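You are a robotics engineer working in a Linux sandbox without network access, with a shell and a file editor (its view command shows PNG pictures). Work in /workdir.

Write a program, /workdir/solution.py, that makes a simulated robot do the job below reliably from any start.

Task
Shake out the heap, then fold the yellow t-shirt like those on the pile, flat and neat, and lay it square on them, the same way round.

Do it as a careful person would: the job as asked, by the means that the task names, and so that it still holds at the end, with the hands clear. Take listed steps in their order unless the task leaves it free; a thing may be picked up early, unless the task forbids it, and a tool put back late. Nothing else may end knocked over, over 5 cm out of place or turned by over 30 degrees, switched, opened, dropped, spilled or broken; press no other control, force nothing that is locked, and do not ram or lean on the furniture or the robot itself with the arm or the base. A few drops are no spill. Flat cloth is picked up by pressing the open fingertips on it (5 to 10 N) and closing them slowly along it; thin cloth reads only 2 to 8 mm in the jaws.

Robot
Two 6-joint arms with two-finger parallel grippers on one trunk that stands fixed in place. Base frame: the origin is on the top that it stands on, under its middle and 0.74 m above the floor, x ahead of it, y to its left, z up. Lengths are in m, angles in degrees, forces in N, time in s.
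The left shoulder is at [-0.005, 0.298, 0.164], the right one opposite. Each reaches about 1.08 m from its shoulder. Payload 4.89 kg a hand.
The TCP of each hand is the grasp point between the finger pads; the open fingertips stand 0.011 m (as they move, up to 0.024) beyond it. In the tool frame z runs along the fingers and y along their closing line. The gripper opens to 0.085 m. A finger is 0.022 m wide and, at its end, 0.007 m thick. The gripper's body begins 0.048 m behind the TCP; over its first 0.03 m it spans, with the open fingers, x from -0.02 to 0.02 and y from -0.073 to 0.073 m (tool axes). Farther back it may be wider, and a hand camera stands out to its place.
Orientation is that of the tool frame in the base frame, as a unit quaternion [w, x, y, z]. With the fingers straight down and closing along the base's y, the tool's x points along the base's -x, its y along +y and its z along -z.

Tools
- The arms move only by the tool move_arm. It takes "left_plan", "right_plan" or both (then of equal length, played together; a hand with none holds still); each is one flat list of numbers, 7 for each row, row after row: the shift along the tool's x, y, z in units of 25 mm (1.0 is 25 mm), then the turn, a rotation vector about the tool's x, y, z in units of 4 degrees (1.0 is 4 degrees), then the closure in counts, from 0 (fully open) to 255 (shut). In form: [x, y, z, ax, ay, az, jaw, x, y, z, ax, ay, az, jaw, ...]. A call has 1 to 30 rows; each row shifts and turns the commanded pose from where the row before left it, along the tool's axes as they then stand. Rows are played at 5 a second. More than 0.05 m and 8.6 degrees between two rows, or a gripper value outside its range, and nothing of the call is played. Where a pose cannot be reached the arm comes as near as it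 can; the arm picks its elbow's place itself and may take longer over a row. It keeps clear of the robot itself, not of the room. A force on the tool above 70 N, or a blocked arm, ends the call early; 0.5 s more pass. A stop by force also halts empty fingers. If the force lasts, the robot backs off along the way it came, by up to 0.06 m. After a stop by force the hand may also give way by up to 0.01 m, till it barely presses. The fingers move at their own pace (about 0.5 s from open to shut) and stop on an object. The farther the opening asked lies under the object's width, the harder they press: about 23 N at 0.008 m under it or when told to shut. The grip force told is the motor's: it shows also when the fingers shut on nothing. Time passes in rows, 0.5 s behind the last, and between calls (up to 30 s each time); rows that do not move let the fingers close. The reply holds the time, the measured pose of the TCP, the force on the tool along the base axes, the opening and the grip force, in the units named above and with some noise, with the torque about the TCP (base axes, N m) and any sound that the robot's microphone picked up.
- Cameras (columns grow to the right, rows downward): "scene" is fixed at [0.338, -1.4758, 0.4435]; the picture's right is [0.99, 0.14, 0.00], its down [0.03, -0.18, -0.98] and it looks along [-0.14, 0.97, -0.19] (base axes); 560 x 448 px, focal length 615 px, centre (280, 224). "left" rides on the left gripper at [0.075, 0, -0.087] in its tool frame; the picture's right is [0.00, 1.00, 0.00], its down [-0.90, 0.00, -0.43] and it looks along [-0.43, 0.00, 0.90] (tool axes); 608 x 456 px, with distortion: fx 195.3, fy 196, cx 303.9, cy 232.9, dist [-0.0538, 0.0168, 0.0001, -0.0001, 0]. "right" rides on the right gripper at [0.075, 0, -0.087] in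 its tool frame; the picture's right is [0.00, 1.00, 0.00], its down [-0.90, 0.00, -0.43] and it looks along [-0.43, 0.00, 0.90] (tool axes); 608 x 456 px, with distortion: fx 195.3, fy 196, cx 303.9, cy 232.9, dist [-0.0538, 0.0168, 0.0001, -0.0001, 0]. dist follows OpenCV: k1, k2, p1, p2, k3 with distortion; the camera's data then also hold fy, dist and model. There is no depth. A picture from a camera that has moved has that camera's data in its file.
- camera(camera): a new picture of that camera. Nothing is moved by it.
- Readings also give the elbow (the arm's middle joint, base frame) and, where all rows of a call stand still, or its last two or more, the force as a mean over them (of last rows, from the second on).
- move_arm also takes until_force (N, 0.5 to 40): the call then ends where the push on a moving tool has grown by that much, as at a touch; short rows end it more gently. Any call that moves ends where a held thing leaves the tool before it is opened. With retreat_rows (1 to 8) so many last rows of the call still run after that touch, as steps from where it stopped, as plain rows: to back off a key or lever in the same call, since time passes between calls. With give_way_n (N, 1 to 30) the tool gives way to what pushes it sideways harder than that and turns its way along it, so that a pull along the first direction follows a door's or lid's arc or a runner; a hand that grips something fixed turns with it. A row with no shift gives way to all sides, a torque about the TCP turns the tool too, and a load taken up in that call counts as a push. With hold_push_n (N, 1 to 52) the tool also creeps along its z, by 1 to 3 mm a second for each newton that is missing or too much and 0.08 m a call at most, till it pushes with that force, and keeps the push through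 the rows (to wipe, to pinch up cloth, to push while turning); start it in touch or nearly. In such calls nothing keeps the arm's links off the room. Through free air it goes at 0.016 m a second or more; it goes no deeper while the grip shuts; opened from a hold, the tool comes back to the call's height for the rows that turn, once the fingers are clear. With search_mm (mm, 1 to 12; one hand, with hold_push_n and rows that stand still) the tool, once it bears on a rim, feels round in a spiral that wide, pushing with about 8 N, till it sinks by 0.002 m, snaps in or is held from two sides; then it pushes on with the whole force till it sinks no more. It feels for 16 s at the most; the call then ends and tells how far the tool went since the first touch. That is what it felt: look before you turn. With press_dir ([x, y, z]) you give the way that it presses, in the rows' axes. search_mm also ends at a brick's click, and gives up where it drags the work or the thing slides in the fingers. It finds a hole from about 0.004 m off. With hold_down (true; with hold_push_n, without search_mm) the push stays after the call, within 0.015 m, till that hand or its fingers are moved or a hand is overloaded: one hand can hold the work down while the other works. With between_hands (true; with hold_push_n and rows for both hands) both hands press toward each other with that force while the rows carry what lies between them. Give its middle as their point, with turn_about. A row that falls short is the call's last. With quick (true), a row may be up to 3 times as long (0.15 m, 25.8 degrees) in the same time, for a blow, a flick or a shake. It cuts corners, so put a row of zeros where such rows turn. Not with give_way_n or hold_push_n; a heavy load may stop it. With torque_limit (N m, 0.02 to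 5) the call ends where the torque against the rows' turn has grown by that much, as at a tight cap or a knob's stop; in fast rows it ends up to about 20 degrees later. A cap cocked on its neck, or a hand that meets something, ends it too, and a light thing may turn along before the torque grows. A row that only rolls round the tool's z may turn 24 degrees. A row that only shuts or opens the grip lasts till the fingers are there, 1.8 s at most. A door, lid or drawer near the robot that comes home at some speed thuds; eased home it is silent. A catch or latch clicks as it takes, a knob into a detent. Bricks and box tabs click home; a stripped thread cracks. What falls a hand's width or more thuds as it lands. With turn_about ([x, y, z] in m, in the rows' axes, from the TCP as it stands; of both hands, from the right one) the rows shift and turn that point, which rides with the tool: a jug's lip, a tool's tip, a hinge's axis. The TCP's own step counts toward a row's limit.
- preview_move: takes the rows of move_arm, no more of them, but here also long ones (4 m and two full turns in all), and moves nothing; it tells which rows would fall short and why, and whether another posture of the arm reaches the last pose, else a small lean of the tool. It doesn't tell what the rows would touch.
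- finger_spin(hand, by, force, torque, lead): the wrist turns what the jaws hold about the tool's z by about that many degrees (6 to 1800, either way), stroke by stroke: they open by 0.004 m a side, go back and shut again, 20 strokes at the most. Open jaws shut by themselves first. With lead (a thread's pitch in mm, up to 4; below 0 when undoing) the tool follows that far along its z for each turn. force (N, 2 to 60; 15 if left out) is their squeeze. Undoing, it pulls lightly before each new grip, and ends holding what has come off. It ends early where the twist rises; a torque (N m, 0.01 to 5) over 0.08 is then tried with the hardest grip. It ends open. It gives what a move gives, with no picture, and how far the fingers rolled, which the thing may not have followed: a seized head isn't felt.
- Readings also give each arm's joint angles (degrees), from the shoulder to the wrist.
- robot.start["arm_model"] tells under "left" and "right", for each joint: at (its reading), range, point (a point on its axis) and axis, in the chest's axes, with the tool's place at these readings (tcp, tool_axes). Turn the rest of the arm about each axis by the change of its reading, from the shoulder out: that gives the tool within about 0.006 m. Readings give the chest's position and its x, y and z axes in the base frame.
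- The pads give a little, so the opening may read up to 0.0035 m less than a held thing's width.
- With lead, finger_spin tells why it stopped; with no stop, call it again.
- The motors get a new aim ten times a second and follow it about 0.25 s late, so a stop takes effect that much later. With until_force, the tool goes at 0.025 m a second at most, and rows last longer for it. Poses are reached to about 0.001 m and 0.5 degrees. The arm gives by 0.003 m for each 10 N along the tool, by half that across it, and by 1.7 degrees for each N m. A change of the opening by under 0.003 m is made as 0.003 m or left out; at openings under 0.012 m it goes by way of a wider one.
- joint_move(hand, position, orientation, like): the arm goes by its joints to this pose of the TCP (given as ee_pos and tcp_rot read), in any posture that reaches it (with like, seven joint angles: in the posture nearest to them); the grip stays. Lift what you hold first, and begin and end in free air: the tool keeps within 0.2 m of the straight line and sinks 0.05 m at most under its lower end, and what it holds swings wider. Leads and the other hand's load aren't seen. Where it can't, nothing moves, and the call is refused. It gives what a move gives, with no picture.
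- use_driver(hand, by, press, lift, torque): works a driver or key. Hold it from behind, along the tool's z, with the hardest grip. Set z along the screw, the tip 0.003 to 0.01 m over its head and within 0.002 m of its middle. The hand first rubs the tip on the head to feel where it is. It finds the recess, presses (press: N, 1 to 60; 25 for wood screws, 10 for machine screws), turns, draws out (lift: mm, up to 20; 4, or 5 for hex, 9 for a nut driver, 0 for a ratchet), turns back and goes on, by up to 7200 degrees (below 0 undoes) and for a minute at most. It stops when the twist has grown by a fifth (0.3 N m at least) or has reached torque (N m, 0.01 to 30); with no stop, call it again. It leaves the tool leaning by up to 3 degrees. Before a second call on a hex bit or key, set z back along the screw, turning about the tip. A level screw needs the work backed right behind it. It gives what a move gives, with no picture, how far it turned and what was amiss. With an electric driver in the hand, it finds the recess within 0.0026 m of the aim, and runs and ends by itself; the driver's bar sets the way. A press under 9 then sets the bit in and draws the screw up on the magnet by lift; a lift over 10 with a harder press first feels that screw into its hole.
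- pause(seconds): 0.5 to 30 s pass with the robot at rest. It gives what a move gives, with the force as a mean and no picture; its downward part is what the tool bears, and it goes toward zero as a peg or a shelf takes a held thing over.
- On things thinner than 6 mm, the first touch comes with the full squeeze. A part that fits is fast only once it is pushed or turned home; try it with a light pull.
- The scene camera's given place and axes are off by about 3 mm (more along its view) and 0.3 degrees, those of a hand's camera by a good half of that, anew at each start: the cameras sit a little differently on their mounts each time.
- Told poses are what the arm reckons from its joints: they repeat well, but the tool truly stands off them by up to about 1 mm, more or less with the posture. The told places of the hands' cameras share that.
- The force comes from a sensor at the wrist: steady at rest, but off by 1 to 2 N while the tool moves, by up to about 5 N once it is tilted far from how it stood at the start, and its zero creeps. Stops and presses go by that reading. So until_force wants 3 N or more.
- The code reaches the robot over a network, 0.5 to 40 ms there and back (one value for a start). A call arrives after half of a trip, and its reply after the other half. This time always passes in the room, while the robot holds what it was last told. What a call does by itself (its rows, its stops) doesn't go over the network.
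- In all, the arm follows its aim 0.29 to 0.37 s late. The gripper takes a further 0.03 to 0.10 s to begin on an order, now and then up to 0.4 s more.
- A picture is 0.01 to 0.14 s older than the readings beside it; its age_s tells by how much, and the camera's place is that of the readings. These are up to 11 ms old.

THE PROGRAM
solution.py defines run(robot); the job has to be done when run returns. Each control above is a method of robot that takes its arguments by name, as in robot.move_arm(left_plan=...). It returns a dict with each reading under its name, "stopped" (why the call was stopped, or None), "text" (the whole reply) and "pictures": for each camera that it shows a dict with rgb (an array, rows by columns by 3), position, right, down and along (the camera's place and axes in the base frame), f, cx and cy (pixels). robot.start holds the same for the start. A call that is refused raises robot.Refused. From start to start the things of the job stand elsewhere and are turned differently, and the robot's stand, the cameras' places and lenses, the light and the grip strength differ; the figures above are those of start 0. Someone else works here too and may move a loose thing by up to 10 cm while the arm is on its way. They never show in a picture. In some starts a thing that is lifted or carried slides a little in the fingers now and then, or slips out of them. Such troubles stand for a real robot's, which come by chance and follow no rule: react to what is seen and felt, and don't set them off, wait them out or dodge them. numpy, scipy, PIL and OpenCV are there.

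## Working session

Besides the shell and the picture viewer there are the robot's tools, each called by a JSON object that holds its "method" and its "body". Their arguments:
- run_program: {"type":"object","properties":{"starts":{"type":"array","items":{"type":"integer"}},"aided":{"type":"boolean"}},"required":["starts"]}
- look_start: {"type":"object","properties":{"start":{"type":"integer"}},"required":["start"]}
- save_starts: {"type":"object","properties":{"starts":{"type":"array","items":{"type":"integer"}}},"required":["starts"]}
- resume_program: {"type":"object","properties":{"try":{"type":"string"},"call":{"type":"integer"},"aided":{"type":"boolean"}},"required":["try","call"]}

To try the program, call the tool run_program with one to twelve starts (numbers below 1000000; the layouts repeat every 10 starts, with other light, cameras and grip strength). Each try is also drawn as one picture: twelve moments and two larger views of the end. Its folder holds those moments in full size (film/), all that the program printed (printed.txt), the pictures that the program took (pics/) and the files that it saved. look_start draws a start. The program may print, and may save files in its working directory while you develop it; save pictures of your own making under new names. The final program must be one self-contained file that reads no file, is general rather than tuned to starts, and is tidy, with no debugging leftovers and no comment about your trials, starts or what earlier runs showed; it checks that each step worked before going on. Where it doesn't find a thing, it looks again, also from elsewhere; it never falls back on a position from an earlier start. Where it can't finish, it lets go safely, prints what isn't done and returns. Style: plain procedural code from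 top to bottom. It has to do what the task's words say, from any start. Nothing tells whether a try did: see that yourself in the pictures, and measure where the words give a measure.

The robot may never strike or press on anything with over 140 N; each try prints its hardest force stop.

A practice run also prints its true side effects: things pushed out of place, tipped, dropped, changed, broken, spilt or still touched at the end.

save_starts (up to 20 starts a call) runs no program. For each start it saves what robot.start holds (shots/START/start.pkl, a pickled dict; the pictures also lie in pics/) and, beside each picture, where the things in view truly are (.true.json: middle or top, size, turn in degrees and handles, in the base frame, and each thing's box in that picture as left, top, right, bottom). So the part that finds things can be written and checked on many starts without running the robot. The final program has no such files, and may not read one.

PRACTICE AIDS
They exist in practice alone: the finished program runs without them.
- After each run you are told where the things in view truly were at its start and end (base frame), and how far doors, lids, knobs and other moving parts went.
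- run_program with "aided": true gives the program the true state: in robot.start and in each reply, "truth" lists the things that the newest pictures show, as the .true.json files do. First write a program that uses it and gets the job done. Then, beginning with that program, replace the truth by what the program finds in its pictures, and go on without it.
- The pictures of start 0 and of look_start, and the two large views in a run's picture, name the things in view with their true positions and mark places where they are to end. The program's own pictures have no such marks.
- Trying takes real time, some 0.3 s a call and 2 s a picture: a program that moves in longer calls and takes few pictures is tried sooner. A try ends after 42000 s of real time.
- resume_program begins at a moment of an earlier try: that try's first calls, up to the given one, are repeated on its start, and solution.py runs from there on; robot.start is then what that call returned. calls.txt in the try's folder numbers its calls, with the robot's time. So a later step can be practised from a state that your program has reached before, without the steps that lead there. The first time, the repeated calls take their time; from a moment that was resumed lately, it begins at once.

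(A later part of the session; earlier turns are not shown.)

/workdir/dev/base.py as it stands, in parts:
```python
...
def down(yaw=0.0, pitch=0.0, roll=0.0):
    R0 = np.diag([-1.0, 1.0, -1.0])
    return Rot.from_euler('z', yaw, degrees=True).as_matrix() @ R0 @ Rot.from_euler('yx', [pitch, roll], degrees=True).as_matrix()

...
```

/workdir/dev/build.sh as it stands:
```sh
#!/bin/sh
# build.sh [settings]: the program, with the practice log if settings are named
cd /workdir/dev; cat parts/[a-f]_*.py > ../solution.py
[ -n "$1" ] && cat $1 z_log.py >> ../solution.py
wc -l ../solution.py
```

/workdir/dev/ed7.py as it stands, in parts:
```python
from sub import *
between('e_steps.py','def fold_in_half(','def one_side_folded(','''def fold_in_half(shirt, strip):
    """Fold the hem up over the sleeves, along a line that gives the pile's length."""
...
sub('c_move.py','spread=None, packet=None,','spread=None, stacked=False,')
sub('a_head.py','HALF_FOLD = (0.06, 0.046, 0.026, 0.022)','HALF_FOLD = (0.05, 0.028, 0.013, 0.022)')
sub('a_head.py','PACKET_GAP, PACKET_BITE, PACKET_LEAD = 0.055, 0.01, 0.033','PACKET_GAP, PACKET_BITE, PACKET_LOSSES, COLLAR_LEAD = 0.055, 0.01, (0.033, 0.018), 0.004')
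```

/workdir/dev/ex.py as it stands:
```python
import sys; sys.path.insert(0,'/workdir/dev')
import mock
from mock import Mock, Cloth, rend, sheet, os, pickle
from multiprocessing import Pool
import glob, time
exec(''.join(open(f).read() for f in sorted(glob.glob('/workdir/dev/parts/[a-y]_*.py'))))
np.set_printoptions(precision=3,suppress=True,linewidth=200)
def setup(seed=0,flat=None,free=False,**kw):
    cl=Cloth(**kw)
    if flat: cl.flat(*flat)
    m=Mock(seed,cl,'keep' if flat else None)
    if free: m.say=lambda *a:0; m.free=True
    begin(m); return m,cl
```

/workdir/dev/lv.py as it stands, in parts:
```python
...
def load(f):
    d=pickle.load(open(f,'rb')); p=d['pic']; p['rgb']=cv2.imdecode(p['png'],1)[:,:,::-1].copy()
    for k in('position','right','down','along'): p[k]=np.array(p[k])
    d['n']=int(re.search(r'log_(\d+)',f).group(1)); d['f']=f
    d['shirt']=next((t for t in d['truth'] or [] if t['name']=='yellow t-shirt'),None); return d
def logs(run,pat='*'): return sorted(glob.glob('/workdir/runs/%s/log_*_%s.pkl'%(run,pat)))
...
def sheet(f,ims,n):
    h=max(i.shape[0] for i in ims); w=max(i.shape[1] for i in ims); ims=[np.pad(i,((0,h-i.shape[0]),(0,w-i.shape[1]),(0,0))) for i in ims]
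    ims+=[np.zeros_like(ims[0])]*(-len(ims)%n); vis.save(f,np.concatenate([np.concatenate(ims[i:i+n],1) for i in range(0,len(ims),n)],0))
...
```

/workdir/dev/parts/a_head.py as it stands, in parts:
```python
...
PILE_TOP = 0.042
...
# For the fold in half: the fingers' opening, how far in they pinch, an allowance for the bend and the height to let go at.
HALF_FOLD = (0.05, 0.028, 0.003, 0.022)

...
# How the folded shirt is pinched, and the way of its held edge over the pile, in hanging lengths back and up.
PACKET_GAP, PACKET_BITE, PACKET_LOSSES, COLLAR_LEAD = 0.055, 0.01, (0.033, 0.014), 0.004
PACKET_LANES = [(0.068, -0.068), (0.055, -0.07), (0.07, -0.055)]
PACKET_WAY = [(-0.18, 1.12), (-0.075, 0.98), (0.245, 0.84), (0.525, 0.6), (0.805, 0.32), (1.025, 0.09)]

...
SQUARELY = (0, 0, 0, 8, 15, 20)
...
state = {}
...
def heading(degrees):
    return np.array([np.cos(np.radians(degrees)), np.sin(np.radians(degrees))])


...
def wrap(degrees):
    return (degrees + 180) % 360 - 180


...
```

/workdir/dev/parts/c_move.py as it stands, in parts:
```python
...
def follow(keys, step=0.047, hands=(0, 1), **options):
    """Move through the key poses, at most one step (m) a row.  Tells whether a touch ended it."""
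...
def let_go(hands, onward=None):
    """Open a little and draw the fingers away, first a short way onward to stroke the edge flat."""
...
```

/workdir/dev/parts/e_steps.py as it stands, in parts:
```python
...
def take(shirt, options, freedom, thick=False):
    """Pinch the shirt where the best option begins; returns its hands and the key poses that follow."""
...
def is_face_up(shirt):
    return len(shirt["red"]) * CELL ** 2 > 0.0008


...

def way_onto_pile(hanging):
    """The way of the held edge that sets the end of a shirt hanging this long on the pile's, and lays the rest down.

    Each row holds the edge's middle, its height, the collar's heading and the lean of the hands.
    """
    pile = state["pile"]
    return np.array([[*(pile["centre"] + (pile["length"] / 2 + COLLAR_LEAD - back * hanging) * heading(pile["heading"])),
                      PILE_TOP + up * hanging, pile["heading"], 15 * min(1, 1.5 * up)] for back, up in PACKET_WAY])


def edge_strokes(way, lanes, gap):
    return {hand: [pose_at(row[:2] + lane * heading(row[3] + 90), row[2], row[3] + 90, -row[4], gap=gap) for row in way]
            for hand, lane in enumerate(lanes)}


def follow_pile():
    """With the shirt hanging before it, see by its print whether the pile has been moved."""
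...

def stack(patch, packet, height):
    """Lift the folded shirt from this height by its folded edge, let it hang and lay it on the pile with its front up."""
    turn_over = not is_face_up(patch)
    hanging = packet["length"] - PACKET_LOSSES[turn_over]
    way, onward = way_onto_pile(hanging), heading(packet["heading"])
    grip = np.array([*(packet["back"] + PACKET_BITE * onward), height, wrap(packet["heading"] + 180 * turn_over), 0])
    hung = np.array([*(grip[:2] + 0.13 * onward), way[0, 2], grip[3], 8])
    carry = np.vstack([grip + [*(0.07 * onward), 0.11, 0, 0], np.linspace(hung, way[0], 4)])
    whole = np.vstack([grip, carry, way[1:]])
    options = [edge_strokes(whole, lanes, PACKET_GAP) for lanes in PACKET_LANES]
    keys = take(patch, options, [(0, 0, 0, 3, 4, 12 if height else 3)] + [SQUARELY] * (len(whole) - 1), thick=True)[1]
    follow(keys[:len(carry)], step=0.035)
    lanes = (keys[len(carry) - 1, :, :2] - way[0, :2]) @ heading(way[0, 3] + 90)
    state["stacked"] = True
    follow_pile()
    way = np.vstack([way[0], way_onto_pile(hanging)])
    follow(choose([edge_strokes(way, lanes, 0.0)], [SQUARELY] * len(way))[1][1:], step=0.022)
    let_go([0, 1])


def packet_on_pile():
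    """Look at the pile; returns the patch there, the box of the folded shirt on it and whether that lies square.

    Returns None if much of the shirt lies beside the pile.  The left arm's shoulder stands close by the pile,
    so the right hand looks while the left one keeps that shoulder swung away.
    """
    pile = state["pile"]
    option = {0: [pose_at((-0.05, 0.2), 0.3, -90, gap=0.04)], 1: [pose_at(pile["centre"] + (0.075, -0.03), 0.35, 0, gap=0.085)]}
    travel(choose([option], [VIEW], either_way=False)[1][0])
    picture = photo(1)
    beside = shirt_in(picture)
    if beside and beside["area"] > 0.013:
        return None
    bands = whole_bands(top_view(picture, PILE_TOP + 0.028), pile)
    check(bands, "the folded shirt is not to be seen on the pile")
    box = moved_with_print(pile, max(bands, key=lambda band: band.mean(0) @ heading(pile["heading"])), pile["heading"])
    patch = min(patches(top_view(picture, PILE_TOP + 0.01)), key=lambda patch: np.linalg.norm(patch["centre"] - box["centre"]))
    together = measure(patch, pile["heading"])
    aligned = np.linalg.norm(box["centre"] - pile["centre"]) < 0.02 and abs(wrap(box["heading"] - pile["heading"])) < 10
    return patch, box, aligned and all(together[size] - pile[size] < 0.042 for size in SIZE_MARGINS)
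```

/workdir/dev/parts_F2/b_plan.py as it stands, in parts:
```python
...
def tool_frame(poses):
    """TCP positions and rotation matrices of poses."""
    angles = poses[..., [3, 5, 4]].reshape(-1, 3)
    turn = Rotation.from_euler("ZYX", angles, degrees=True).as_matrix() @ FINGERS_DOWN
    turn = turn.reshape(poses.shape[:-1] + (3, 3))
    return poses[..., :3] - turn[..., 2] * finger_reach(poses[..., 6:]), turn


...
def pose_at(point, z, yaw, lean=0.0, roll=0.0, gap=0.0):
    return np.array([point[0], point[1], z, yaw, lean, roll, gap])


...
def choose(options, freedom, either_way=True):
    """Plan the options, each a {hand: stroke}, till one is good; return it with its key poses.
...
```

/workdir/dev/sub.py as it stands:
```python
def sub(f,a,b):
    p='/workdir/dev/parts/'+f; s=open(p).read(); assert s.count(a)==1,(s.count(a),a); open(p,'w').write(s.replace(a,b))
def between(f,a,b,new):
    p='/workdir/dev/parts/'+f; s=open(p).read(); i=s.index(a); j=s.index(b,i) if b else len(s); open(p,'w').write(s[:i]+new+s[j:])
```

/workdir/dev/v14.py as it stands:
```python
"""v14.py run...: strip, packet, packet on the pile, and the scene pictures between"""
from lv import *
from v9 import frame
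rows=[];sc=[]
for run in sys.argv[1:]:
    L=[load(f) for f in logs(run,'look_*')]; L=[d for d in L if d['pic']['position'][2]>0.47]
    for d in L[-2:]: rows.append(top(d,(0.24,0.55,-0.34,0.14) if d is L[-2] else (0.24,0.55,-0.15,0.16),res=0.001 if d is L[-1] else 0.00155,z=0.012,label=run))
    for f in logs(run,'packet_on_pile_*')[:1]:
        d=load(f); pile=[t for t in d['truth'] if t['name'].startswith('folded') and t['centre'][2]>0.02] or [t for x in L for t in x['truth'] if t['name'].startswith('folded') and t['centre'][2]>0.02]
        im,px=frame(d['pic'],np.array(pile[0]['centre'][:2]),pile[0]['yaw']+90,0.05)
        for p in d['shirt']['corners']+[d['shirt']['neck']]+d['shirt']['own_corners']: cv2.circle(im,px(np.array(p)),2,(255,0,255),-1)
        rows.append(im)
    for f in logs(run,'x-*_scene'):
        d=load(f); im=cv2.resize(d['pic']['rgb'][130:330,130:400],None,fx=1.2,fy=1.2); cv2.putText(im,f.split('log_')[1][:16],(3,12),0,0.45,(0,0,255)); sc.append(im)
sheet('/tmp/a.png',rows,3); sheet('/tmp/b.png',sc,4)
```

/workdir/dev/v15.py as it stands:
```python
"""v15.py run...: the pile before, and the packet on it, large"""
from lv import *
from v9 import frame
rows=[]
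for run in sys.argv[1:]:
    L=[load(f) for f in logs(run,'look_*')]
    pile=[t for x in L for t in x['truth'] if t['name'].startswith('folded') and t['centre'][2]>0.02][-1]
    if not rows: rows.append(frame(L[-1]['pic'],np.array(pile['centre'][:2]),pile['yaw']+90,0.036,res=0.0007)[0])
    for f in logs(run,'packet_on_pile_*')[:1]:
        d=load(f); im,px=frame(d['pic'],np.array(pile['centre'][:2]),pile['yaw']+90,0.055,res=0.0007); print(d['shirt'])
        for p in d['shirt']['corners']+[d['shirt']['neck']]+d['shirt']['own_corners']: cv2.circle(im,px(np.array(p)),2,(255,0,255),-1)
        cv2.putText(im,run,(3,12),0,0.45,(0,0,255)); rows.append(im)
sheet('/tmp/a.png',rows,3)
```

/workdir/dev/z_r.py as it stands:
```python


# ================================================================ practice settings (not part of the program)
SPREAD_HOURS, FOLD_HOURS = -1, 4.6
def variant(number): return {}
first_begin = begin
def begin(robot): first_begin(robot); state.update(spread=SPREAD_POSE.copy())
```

{"method": "resume_program", "body": {"try": "018_start96", "call": 59, "aided": true}}

```text
start 96: the program ran to its end; ended at 198 s after 47 calls; force stops 0; side effects: none; picture: runs/020_start96/film.png
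truly, at the start (base frame, m): yellow t-shirt middle [0.137, -0.201, 0.03], its own corners (two of the hem, then the upper outer ends) [[0.145, -0.272, 0.002], [0.139, -0.217, 0.001], [0.239, -0.165, 0.001], [0.062, -0.261, 0.001]], the middle of its top edge [0.164, -0.115, 0.004], 20% lying open
truly, at the end (base frame, m): yellow t-shirt middle [0.107, 0.207, 0.053], its own corners (two of the hem, then the upper outer ends) [[0.215, 0.271, 0.053], [0.194, 0.089, 0.025], [0.113, 0.244, 0.06], [0.157, 0.157, 0.048]], the middle of its top edge [0.214, 0.198, 0.044], 30% lying open; folded yellow t-shirt middle [0.123, 0.204, 0.031], turned -93.0 degrees; folded yellow t-shirt middle [0.121, 0.205, 0.01], turned -96.0 degrees
{}
```

```bash
cd /workdir/dev; ./build.sh; r=$(ls ../runs | tail -1); grep -v truth ../runs/$r/trace.txt | cut -c1-250 | grep -E 'packet|on pile|strip|pinch 6|pinch 3'; python v15.py 019_start96 $r; cp /tmp/a.png /tmp/c.png; python v14.py $r
```

```text
1201 ../solution.py
 152.3    12 #4      strip {'heading': 102.125, 'back': [0.449, -0.323], 'length': 0.438, 'width': 0.182, 'centre': [0.403, -0.109], 'ragged': 0.004, 'fill': 0.972} True
 160.2    71 #9       take/pinch 3 | l [0.5203, -0.3042, 0.0276] F [0.9, 0.3, 7.5] 0.0033 | r [0.3769, -0.3351, 0.027] F [-0.8, 0.2, 6.3] 0.0033
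 171.4   184 #20     packet {'heading': 100.234, 'back': [0.402, -0.112], 'length': 0.216, 'width': 0.183, 'centre': [0.382, -0.006], 'ragged': 0.004, 'fill': 0.974}
 179.0   202 #25      take/pinch 3 | l [0.468, -0.0895, 0.0541] F [0.0, -0.1, 0.1] 0.0551 | r [0.3313, -0.1147, 0.0549] F [-0.1, -0.2, 1.0] 0.0548
 183.3   284 #29      take/pinch 6 | l [0.4681, -0.0902, 0.0323] F [-0.9, 0.4, 7.3] 0.0083 | r [0.3328, -0.1141, 0.0332] F [-0.3, 1.2, 8.5] 0.0079
 197.2   557 #45     on pile ({'heading': -2.811, 'back': [0.021, 0.211], 'length': 0.214, 'width': 0.178, 'centre': [0.128, 0.206], 'ragged': 0.003, 'fill': 0.95}, 'together', {'heading': -3.092, 'back': [0.01, 0.205], 'length': 0.215, 'width': 0.20
{'name': 'yellow t-shirt', 'centre': [0.112, 0.206, 0.057], 'corners': [[0.02, 0.118, 0.064], [0.24, 0.133, 0.039], [0.239, 0.28, 0.046], [0.031, 0.295, 0.062]], 'top_z': 0.079, 'own_corners': [[0.199, 0.26, 0.051], [0.174, 0.165, 0.044], [0.13, 0.242, 0.068], [0.161, 0.147, 0.051]], 'lies_open': 0.29, 'neck': [0.234, 0.189, 0.042]}
{'name': 'yellow t-shirt', 'centre': [0.107, 0.207, 0.053], 'corners': [[0.199, 0.089, 0.035], [0.205, 0.314, 0.049], [0.017, 0.287, 0.062], [0.016, 0.117, 0.067]], 'top_z': 0.078, 'own_corners': [[0.215, 0.271, 0.053], [0.194, 0.089, 0.025], [0.113, 0.244, 0.06], [0.157, 0.157, 0.048]], 'lies_open': 0.3, 'neck': [0.214, 0.198, 0.044]}
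```

View /tmp/c.png

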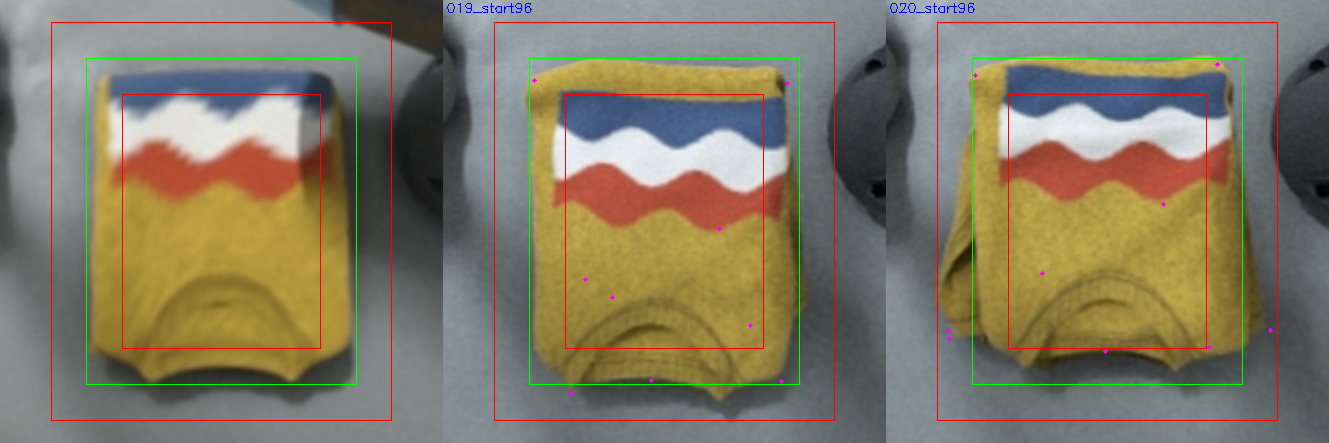

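View /tmp/a.png

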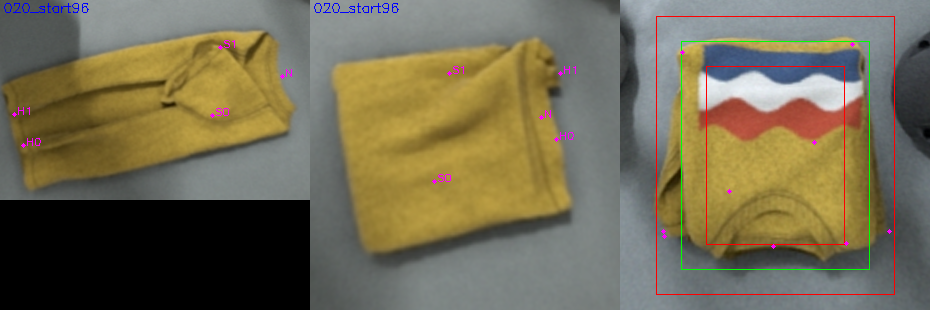

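```bash
cd /workdir/dev; cat > t44.py <<'EOF'
from lv import *
import os
from ex import heading
np.set_printoptions(precision=0,suppress=True,linewidth=220)
for run in sorted(os.listdir('/workdir/runs')):
    if not any(run.startswith(a) for a in sys.argv[1:]): continue
    fs=logs(run,'*'); ii=[k for k,f in enumerate(fs) if 'x-stack' in f]
    if not ii: continue
    seen=set(); out=[]
    last=[f for f in fs[:ii[0]] if '_look_' in f][-2:]
    for f in last+fs[ii[0]:]:
        d=load(f); t=d['shirt']
        if not t or d['clock'] in seen: continue
        seen.add(d['clock']); c=np.array(t['own_corners']); P=d['poses']
        if 'x-stack' in f: u=(P[0,:2]-P[1,:2]); u/=np.linalg.norm(u); o=P[:,:2].mean(0); v=np.array([u[1],-u[0]]); out.append('%s u%s v%s z%s'%('hang' if P[0,2]>0.2 else 'laid',(c[:,:2]-o)@u*1000,(c[:,:2]-o)@v*1000,(c[:,2]-P[0,2])*1000) if P[0,2]>0.2 else 'laid u%s'%((c[:,:2]-o)@u*1000))
        elif f==last[0]: out.append('hemgap %.0f'%(1000*np.linalg.norm(c[0,:2]-c[1,:2])))
    print(run,*out[:3],sep=' | ')
EOF
python t44.py 014 016 019 020
```

```text
014_start54 | hemgap 76 | laid u[-131. -115. -116. -133.] | hang u[ 48. -39. -26.  15.] v[-27. -21. -19. -32.] z[-178. -189. -161. -199.]
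014_start55 | hemgap 76 | laid u[-51. -68. -69. -63.] | hang u[ 67. -23.   9.  76.] v[  0. -14. -14. -10.] z[-201. -207. -156.  -46.]
014_start56 | hemgap 52 | laid u[-114. -118.  -93. -104.] | hang u[ 36. -20.  20.  66.] v[-31. -30.  -7. -22.] z[-175. -196. -152. -117.]
014_start57 | hemgap 110 | laid u[-120.  -76.  -84. -101.] | hang u[ 64. -49. -83.  68.] v[-43. -12. -25. -22.] z[-185. -205. -114. -147.]
014_start58 | hemgap 53 | laid u[ -77.  -90. -123.  -73.] | hang u[ 53.  -1. -52.  53.] v[-31. -17. -24. -27.] z[-187. -190. -119. -168.]
014_start59 | hemgap 56 | laid u[-67. -75. -77. -90.] | hang u[ 43. -23.  14.  70.] v[ -4. -23. -18. -20.] z[-188. -200. -175.  -78.]
014_start60 | hemgap 58 | laid u[-26. -48. -60.   2.] | hang u[ 24. -29. -32.  95.] v[ -5.  -4. -14. -10.] z[-194. -191.  -99.  -73.]
014_start62 | hemgap 75 | laid u[-114. -130. -117. -110.] | hang u[ 30. -48.  -5.  17.] v[-27. -17. -17. -20.] z[-191. -189. -177. -134.]
014_start63 | hemgap 49 | laid u[-59. -86. -76. -44.] | hang u[ 45. -22.  18.  91.] v[-14. -16. -19. -19.] z[-193. -195. -175. -118.]
014_start64 | hemgap 39 | laid u[-113. -101. -118. -117.] | hang u[ 38. -13. -26.  43.] v[-13.  -3. -31. -19.] z[-193. -205.  -62. -152.]
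016_start66 | hemgap 33 | laid u[-94. -97. -81. -99.] | hang u[ 40. -11.  41.  56.] v[ -70.  -56. -108. -136.] z[-188. -194. -186. -200.]
016_start67 | hemgap 16 | laid u[-116. -100.  -94. -117.] | hang u[19. -1. 56. 77.] v[ -62.  -62. -120. -147.] z[-198. -186. -182. -189.]
016_start68 | hemgap 40 | laid u[ -82. -108.  -80.  -44.] | hang u[ 44. -48.  25. 109.] v[ -75.  -48.  -82. -130.] z[-175. -189. -199. -195.]
016_start69 | hemgap 25 | laid u[-73. -68. -40. -65.] | hang u[37. -5. 53. 35.] v[ -58.  -46.  -96. -113.] z[-198. -200. -176. -199.]
016_start70 | hemgap 51 | laid u[-18. -44.   5.  -6.] | hang u[ 30. -38.  29.  65.] v[ -76.  -81.  -95. -126.] z[-183. -190. -176. -196.]
016_start71 | hemgap 30 | laid u[-118. -107.  -91. -118.] | hang u[ 25. -14.   7.  47.] v[ -76.  -63.  -88. -103.] z[-189. -194. -179. -197.]
016_start72 | hemgap 51 | laid u[-118. -129. -107. -122.] | hang u[ 17. -43.  16.  20.] v[ -68.  -60. -115. -119.] z[-190. -198. -192. -199.]
016_start73 | hemgap 34 | laid u[-55. -74. -24. -58.] | hang u[ 41. -15.  54.  41.] v[ -76.  -76.  -97. -108.] z[-192. -200. -183. -201.]
016_start74 | hemgap 33 | laid u[-116. -111.  -86. -125.] | hang u[25. -6. 21. 21.] v[ -76.  -65. -105. -123.] z[-203. -194. -187. -205.]
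016_start75 | hemgap 44 | laid u[-74. -57. -61. -85.] | hang u[ 30. -39.  20.  32.] v[ -61.  -50.  -76. -115.] z[-192. -195. -182. -193.]
016_start76 | hemgap 54 | laid u[-70. -79. -58. -49.] | hang u[ 43. -24.  27.  90.] v[ -77.  -60.  -94. -161.] z[-198. -206. -205. -207.]
016_start77 | hemgap 43 | laid u[-111.  -96.  -89. -116.] | hang u[ 38. -32.  49.  83.] v[ -49.  -49.  -97. -159.] z[-188. -185. -172. -184.]
019_start96 | hemgap 49 | laid u[-67. -97. -44. -85.] | hang u[ 59. -37.  39. -55.] v[ -80.  -99. -149. -112.] z[-212. -219. -195. -212.]
020_start96 | hemgap 66 | laid u[ -69. -109.  -48.  -85.] | hang u[  72. -113.   40.  -45.] v[ -63.  -77. -166. -117.] z[-210. -237. -204. -216.]
```

```bash
cd /workdir/dev; sed -i "s/P=d\['poses'\]/P=np.array([d['reply'][h+'_ee_pos'] for h in('left','right')]) if 'reply' in d else d['poses']/" t44.py; python t44.py 016 019 020
```

```text
016_start66 | hemgap 33 | hang u[ 32. -11.  38.  51.] v[ 8. 13. 20.  0.] z[-189. -202. -132. -105.] | laid u[43. -9. 45. 61.]
016_start67 | hemgap 16 | hang u[22.  2. 57. 71.] v[10. 23. 39. 18.] z[-188. -195. -115.  -97.] | laid u[20. -1. 60. 81.]
016_start68 | hemgap 40 | hang u[ 29. -37.  19. 100.] v[14. 16. 20. 21.] z[-197. -211. -172. -124.] | laid u[ 47. -46.  27. 113.]
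016_start69 | hemgap 25 | hang u[40. -1. 48. 37.] v[ 2.  2. 37. 10.] z[-197. -211. -160. -137.] | laid u[35. -7. 52. 34.]
016_start70 | hemgap 51 | hang u[ 26. -38.  31.  63.] v[14. 18. 37.  7.] z[-192. -179. -145. -128.] | laid u[ 35. -33.  34.  70.]
016_start71 | hemgap 30 | hang u[22. -7. 13. 44.] v[ 5. 20. 33.  1.] z[-181. -197. -159. -138.] | laid u[ 25. -14.   8.  48.]
016_start72 | hemgap 51 | hang u[ 18. -33.  20.  21.] v[ 6.  8. 17.  1.] z[-201. -199. -125. -132.] | laid u[  6. -54.  12.  16.]
016_start73 | hemgap 34 | hang u[30. -6. 54. 36.] v[ 0. -3. 21. -7.] z[-192. -194. -165. -149.] | laid u[ 47. -10.  60.  48.]
016_start74 | hemgap 33 | hang u[23.  1. 26. 20.] v[ 4.  7. 35. -5.] z[-183. -199. -147. -129.] | laid u[ 22. -10.  18.  18.]
016_start75 | hemgap 44 | hang u[ 29. -31.  19.  30.] v[10. 28. 23. -1.] z[-185. -195. -167. -126.] | laid u[ 32. -37.  23.  36.]
016_start76 | hemgap 54 | hang u[ 43. -12.  34.  88.] v[ 7.  8. 20. 18.] z[-193. -210. -166.  -96.] | laid u[ 43. -25.  28.  96.]
016_start77 | hemgap 43 | hang u[ 41. -17.  58.  84.] v[11. 18. 36. 14.] z[-196. -200. -137.  -81.] | laid u[ 41. -28.  54.  90.]
019_start96 | hemgap 49 | hang u[ 47. -35.  37. -58.] v[ -3. -15.  22.   2.] z[-206. -202. -117. -159.] | laid u[ 55. -39.  41. -56.]
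020_start96 | hemgap 66 | hang u[ 62. -85.  41. -54.] v[ -1. -13.  24.   5.] z[-214. -223. -101. -148.] | laid u[  66. -118.   42.  -46.]
```

```bash
cd /workdir/dev; cp -r parts parts_G1; cat > ed8.py <<'EOF'
from sub import *
between('e_steps.py','def way_onto_pile(','def edge_strokes(','''def way_onto_pile(hanging):
    """The way of the held end that sets the fold of a shirt hanging this long on the pile's, and lays the rest down.

    Each row holds the end's middle, its height, the collar's heading and the lean of the hands.
    """
    pile = state["pile"]
    return np.array([[*(pile["back"] + (ahead * hanging - FOLD_LEAD) * heading(pile["heading"])),
                      PILE_TOP + up * hanging, pile["heading"], lean] for ahead, up, lean in PACKET_WAY])


''')
sub('e_steps.py','row[3] + 90, -row[4], gap=gap)','row[3] + 90, row[4], gap=gap)')
between('e_steps.py','def stack(','def packet_on_pile(','''def stack(patch, packet, height):
    """Lift the folded shirt from this height by its open end, let it hang and lay it on the pile with its front up."""
    hanging, onward = packet["length"] - PACKET_LOSS, heading(packet["heading"])
    turned = not is_face_up(patch)
    way = way_onto_pile(hanging)
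    grip = np.array([*(packet["back"] + (packet["length"] - PACKET_BITE) * onward), height,
                     wrap(packet["heading"] + 180 * turned), PACKET_LEAN * (1 if turned else -1)])
    hung = np.array([*(grip[:2] - 0.13 * onward), way[0, 2], grip[3], 8])
    carry = np.vstack([grip + [*(-0.07 * onward), 0.11, 0, 0], np.linspace(hung, way[0], 4)])
    whole = np.vstack([grip, carry, way[1:]])
    options = [edge_strokes(whole, lanes, PACKET_GAP) for lanes in PACKET_LANES]
    keys = take(patch, options, [(0, 0, 0, 3, 2, 12 if height else 3)] + [SQUARELY] * (len(whole) - 1), thick=True)[1]
    follow(keys[:len(carry)], step=0.035)
    lanes = (keys[len(carry) - 1, :, :2] - way[0, :2]) @ heading(way[0, 3] + 90)
    state["stacked"] = True
    follow_pile()
    way = np.vstack([way[0], way_onto_pile(hanging)])
    follow(choose([edge_strokes(way, lanes, 0.0)], [SQUARELY] * len(way))[1][1:], step=0.022)
    let_go([0, 1], way[-1, 3])


''')
sub('a_head.py','PACKET_GAP, PACKET_BITE, PACKET_LOSSES, COLLAR_LEAD = 0.055, 0.01, (0.033, 0.014), 0.004','PACKET_GAP, PACKET_BITE, PACKET_LEAN, PACKET_LOSS, FOLD_LEAD = 0.065, 0.02, 7, 0.03, 0.002')
between('a_head.py','PACKET_WAY = ','\n','PACKET_WAY = [(-0.1, 1.14, 10), (-0.04, 0.98, 10), (0.245, 0.84, 15), (0.525, 0.6, 20), (0.805, 0.32, 25), (1.0, 0.1, 30)]')
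sub('a_head.py','HALF_FOLD = (0.05, 0.028, 0.003, 0.022)','HALF_FOLD = (0.05, 0.028, 0.012, 0.022)')
EOF
python ed8.py; python - <<'EOF'
from ex import *
# lean sign: which way does the hand's body stand, and which finger is lower
for lean in (7,):
    p=pose_at((0,0),0,0+90,lean,gap=0.065); tcp,R=tool_frame(p); print('heading 0: body offset',-R[:,2],'closing',R[:,1])
p=pose_at((0,0),0,0-90,-32); print('fold_over way +x: body',-tool_frame(p)[1][:,2])
EOF
python t42.py | cut -c1-250
```

```text
heading 0: body offset [ 0.122 -0.     0.993] closing [-0.993  0.     0.122]
fold_over way +x: body [0.53  0.    0.848]
017_start78 [0.148 0.194] -21 0.43 0.171 ['opt 0 room 0.035 lean 36 roll 13 yaw0 [-170.   10.]', 'opt 0 room 0.034 lean 31 roll 24 yaw0 [-169.   10.]', 'opt 0 room 0.035 lean 30 roll 19 yaw0 [-110.   68.]']
017_start79 [0.12  0.197] 19 0.434 0.187 ['opt 0 room 0.035 lean 35 roll 6 yaw0 [-167.   13.]', 'opt 0 room 0.033 lean 30 roll 22 yaw0 [-167.   13.]', 'opt 0 room 0.035 lean 30 roll 19 yaw0 [-71. 108.]']
017_start80 [0.153 0.179] -14 0.437 0.169 ['opt 0 room 0.035 lean 36 roll 15 yaw0 [-170.   10.]', 'opt 0 room 0.034 lean 30 roll 20 yaw0 [-170.    9.]', 'opt 0 room 0.035 lean 30 roll 16 yaw0 [-104.   75.]']
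017_start81 [0.114 0.189] -2 0.433 0.161 ['opt 0 room 0.034 lean 35 roll 20 yaw0 [-171.    9.]', 'opt 0 room 0.034 lean 31 roll 20 yaw0 [-171.    9.]', 'opt 0 room 0.035 lean 30 roll 15 yaw0 [-92.  87.]']
017_start82 [0.091 0.182] -5 0.436 0.174 ['opt 0 room 0.035 lean 35 roll 11 yaw0 [-167.   13.]', 'opt 0 room 0.033 lean 34 roll 17 yaw0 [-167.   13.]', 'opt 0 room 0.035 lean 32 roll 13 yaw0 [-95.  86.]']
017_start83 [0.131 0.205] -16 0.438 0.169 ['opt 0 room 0.035 lean 35 roll 15 yaw0 [-167.   13.]', 'opt 0 room 0.033 lean 31 roll 25 yaw0 [-167.   12.]', 'opt 0 room 0.035 lean 30 roll 18 yaw0 [-106.   73.]']
017_start85 [0.125 0.176] 10 0.432 0.169 ['opt 0 room 0.035 lean 35 roll 14 yaw0 [-168.   12.]', 'opt 0 room 0.033 lean 30 roll 18 yaw0 [-168.   11.]', 'opt 0 room 0.035 lean 30 roll 13 yaw0 [-80.  99.]']
017_start86 [0.125 0.202] -3 0.435 0.171 ['opt 0 room 0.035 lean 37 roll 14 yaw0 [-172.    8.]', 'opt 0 room 0.034 lean 31 roll 20 yaw0 [-171.    8.]', 'opt 0 room 0.035 lean 30 roll 16 yaw0 [-93.  86.]']
017_start87 [0.122 0.218] 15 0.437 0.177 ['opt 0 room 0.035 lean 36 roll 10 yaw0 [-170.   10.]', 'opt 0 room 0.034 lean 32 roll 25 yaw0 [-170.   10.]', 'opt 0 room 0.035 lean 30 roll 22 yaw0 [-75. 104.]']
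017_start88 [0.146 0.192] -21 0.432 0.164 ['opt 0 room 0.034 lean 35 roll 19 yaw0 [-170.   10.]', 'opt 0 room 0.034 lean 31 roll 23 yaw0 [-170.   10.]', 'opt 0 room 0.035 lean 30 roll 19 yaw0 [-110.   68.]']
017_start89 [0.119 0.2  ] 19 0.434 0.176 ['opt 0 room 0.035 lean 35 roll 10 yaw0 [-168.   12.]', 'opt 0 room 0.033 lean 30 roll 22 yaw0 [-168.   11.]', 'opt 0 room 0.035 lean 30 roll 19 yaw0 [-71. 108.]']
018_start100 [0.156 0.179] -15 0.433 0.161 ['opt 0 room 0.034 lean 34 roll 21 yaw0 [-167.   13.]', 'opt 0 room 0.033 lean 30 roll 20 yaw0 [-167.   13.]', 'opt 0 room 0.035 lean 30 roll 16 yaw0 [-105.   74.]']
018_start84 [0.1   0.179] 14 0.432 0.16 ['opt 0 room 0.034 lean 35 roll 21 yaw0 [-169.   11.]', 'opt 0 room 0.033 lean 30 roll 20 yaw0 [-169.   10.]', 'opt 0 room 0.035 lean 30 roll 16 yaw0 [-76. 103.]']
018_start90 [0.156 0.177] -14 0.432 0.168 ['opt 0 room 0.035 lean 35 roll 15 yaw0 [-168.   12.]', 'opt 0 room 0.033 lean 30 roll 19 yaw0 [-168.   11.]', 'opt 0 room 0.035 lean 30 roll 16 yaw0 [-104.   75.]']
018_start91 [0.112 0.187] -2 0.438 0.17 ['opt 0 room 0.035 lean 36 roll 14 yaw0 [-170.   10.]', 'opt 0 room 0.034 lean 30 roll 19 yaw0 [-170.    9.]', 'opt 0 room 0.035 lean 30 roll 14 yaw0 [-92.  87.]']
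018_start92 [0.091 0.183] -4 0.431 0.166 ['opt 0 room 0.034 lean 35 roll 17 yaw0 [-167.   13.]', 'opt 0 room 0.033 lean 34 roll 17 yaw0 [-167.   12.]', 'opt 0 room 0.035 lean 32 roll 13 yaw0 [-94.  87.]']
018_start93 [0.131 0.207] -16 0.436 0.175 ['opt 0 room 0.035 lean 36 roll 10 yaw0 [-168.   12.]', 'opt 0 room 0.033 lean 31 roll 26 yaw0 [-168.   11.]', 'opt 0 room 0.035 lean 30 roll 18 yaw0 [-106.   73.]']
018_start94 [0.098 0.179] 14 0.434 0.171 ['opt 0 room 0.035 lean 36 roll 13 yaw0 [-169.   11.]', 'opt 0 room 0.033 lean 30 roll 20 yaw0 [-169.   10.]', 'opt 0 room 0.035 lean 30 roll 16 yaw0 [-76. 102.]']
018_start95 [0.124 0.176] 10 0.434 0.168 ['opt 0 room 0.035 lean 34 roll 15 yaw0 [-167.   13.]', 'opt 0 room 0.033 lean 30 roll 18 yaw0 [-167.   12.]', 'opt 0 room 0.035 lean 30 roll 13 yaw0 [-80.  99.]']
018_start96 [0.128 0.203] -3 0.438 0.182 ['opt 0 room 0.035 lean 35 roll 7 yaw0 [-168.   12.]', 'opt 0 room 0.033 lean 30 roll 20 yaw0 [-168.   12.]', 'opt 0 room 0.035 lean 30 roll 16 yaw0 [-93.  86.]']
018_start97 [0.123 0.219] 16 0.435 0.171 ['opt 0 room 0.035 lean 36 roll 14 yaw0 [-170.   10.]', 'opt 0 room 0.034 lean 33 roll 25 yaw0 [-170.    9.]', 'opt 0 room 0.035 lean 30 roll 20 yaw0 [-74. 105.]']
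018_start99 [0.119 0.197] 19 0.434 0.169 ['opt 0 room 0.035 lean 36 roll 14 yaw0 [-170.   10.]', 'opt 0 room 0.034 lean 30 roll 22 yaw0 [-170.   10.]', 'opt 0 room 0.035 lean 30 roll 19 yaw0 [-71. 108.]']
```

```bash
cd /workdir/dev; ls ../runs | tail -3; python - <<'EOF'
from sub import *
sub('e_steps.py','PACKET_LEAN * (1 if turned else -1)','-PACKET_LEAN if turned else PACKET_LEAN')
EOF
grep -n "PACKET_\|HALF_FOLD\|SIDE_FOLDS" parts/*.py | cut -c1-190; python t42.py | grep -c TROUBLE; ./build.sh z_r.py
```

```text
018_start99
019_start96
020_start96
parts/a_head.py:50:SIDE_FOLDS = {-1: ((0.007, 0.017), (0.02, 0.014)), 1: ((-0.009, -0.01), (0.03, 0.014))}
parts/a_head.py:53:HALF_FOLD = (0.05, 0.028, 0.012, 0.022)
parts/a_head.py:59:PACKET_GAP, PACKET_BITE, PACKET_LEAN, PACKET_LOSS, FOLD_LEAD = 0.065, 0.02, 7, 0.03, 0.002
parts/a_head.py:60:PACKET_LANES = [(0.068, -0.068), (0.055, -0.07), (0.07, -0.055)]
parts/a_head.py:61:PACKET_WAY = [(-0.1, 1.14, 10), (-0.04, 0.98, 10), (0.245, 0.84, 15), (0.525, 0.6, 20), (0.805, 0.32, 25), (1.0, 0.1, 30)]
parts/e_steps.py:297:    margins, heights = SIDE_FOLDS[side]
parts/e_steps.py:310:    gap, depth, allowance, height = HALF_FOLD
parts/e_steps.py:373:                      PILE_TOP + up * hanging, pile["heading"], lean] for ahead, up, lean in PACKET_WAY])
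parts/e_steps.py:392:    hanging, onward = packet["length"] - PACKET_LOSS, heading(packet["heading"])
parts/e_steps.py:395:    grip = np.array([*(packet["back"] + (packet["length"] - PACKET_BITE) * onward), height,
parts/e_steps.py:396:                     wrap(packet["heading"] + 180 * turned), -PACKET_LEAN if turned else PACKET_LEAN])
parts/e_steps.py:400:    options = [edge_strokes(whole, lanes, PACKET_GAP) for lanes in PACKET_LANES]
0
1273 ../solution.py
```

{"method": "resume_program", "body": {"try": "018_start96", "call": 59, "aided": true}}

```text
start 96: the program ran to its end; ended at 203 s after 47 calls; force stops 0; side effects: none; picture: runs/021_start96/film.png
truly, at the start (base frame, m): yellow t-shirt middle [0.137, -0.201, 0.03], its own corners (two of the hem, then the upper outer ends) [[0.145, -0.272, 0.002], [0.139, -0.217, 0.001], [0.239, -0.165, 0.001], [0.062, -0.261, 0.001]], the middle of its top edge [0.164, -0.115, 0.004], 20% lying open
truly, at the end (base frame, m): yellow t-shirt middle [0.138, 0.202, 0.057], its own corners (two of the hem, then the upper outer ends) [[0.238, 0.22, 0.058], [0.244, 0.166, 0.064], [0.121, 0.24, 0.067], [0.143, 0.139, 0.062]], the middle of its top edge [0.229, 0.192, 0.056], 24% lying open; folded yellow t-shirt middle [0.123, 0.204, 0.031], turned -93.0 degrees; folded yellow t-shirt middle [0.121, 0.205, 0.01], turned -96.0 degrees
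{}
```

```bash
cd /workdir/dev; ./build.sh; cat > show.sh <<'EOF'
r=$1; shift
grep -v truth ../runs/$r/trace.txt | cut -c1-230 | grep -E 'packet|on pile|strip|pinch|stack|TROUBLE'; python v15.py $@ $r | tail -1; cp /tmp/a.png /tmp/c.png; python v14.py $r
python - <<EOP
from lv import *
fs=sorted(glob.glob('/workdir/runs/$r/log_*')); k=[i for i,f in enumerate(fs) if 'x-stack' in f][0]
ims=[cv2.resize(load(f)['pic']['rgb'][100:400,104:504],None,fx=1,fy=1) for f in fs[k-3:k+12] if 'scene' not in f and 'x-' in f]
sheet('/tmp/b.png',ims,3)
EOP
python - <<EOP
import cv2,numpy as np
a,c=cv2.imread('/tmp/a.png'),cv2.imread('/tmp/c.png'); w=max(a.shape[1],c.shape[1])
cv2.imwrite('/tmp/c.png',np.vstack([np.pad(i,((0,0),(0,w-i.shape[1]),(0,0))) for i in(a,c)]))
EOP
EOF
sh show.sh $(ls ../runs | tail -1) 019_start96
```

```text
1202 ../solution.py
 152.2    11 #4      strip {'heading': 102.165, 'back': [0.449, -0.323], 'length': 0.438, 'width': 0.182, 'centre': [0.403, -0.109], 'ragged': 0.004, 'fill': 0.972} True
 158.1    30 #7       take/pinch 4 | l [0.5198, -0.3047, 0.0244] F [-0.6, 0.6, 8.8] 0.0512 | r [0.3765, -0.3346, 0.023] F [-2.6, 0.4, 10.1] 0.0512
 160.1    67 #9       take/pinch 3 | l [0.5202, -0.3053, 0.0276] F [-1.3, 2.2, 9.1] 0.0033 | r [0.377, -0.3347, 0.0269] F [-0.6, 0.8, 8.0] 0.0033
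 170.4   198 #20     packet {'heading': 101.532, 'back': [0.406, -0.123], 'length': 0.214, 'width': 0.182, 'centre': [0.385, -0.018], 'ragged': 0.003, 'fill': 0.962}
 172.5   204 #22  >> stack
 178.3   230 #25      take/pinch 3 | l [0.4337, 0.0838, 0.052] F [0.0, 0.0, 0.4] 0.0653 | r [0.3, 0.0546, 0.0519] F [0.0, 0.2, -0.3] 0.0647
 180.5   284 #27      take/pinch 1 | l [0.4341, 0.0837, 0.0235] F [0.1, -0.1, 3.4] 0.0657 | r [0.2997, 0.0555, 0.0245] F [0.2, -0.1, 0.8] 0.0653 stopped in row 1 (left hand): the force on the tool changed by as much as was asked; 
 187.1   700 #29      take/pinch 6 | l [0.4345, 0.084, 0.0317] F [1.1, -1.3, 7.6] 0.0083 | r [0.3001, 0.0559, 0.0305] F [0.0, 0.8, 6.8] 0.0073
 193.2   970 #31      stack 27 | l [0.0028, 0.2746, 0.2741] F [0.7, -0.2, 0.2] 0.0079 | r [0.0019, 0.136, 0.2718] F [-0.8, -0.3, -0.1] 0.0059
 198.3  1221 #36      stack 17 | l [0.2151, 0.2655, 0.0826] F [1.0, -0.1, 1.2] 0.0079 | r [0.2131, 0.1271, 0.0827] F [-2.6, 0.9, 0.5] 0.0059
 200.3  1287 #40      stack/let_go 5 | l [0.2436, 0.2636, 0.1433] F [1.4, 0.7, -0.2] 0.0241 | r [0.2432, 0.1237, 0.1433] F [-2.2, 0.3, -0.6] 0.0221
 202.5  1322 #45     on pile ({'heading': -9.677, 'back': [0.031, 0.22], 'length': 0.214, 'width': 0.178, 'centre': [0.136, 0.202], 'ragged': 0.001, 'fill': 0.952}, 'together', {'heading': 0.0, 'back': [0.024, 0.2], 'length': 0.22
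{'name': 'yellow t-shirt', 'centre': [0.138, 0.202, 0.057], 'corners': [[0.243, 0.125, 0.04], [0.256, 0.278, 0.038], [0.06, 0.296, 0.051], [0.048, 0.122, 0.056]], 'top_z': 0.083, 'own_corners': [[0.238, 0.22, 0.058], [0.244, 0.166, 0.064], [0.121, 0.24, 0.067], [0.143, 0.139, 0.062]], 'lies_open': 0.24, 'neck': [0.229, 0.192, 0.056]}
```

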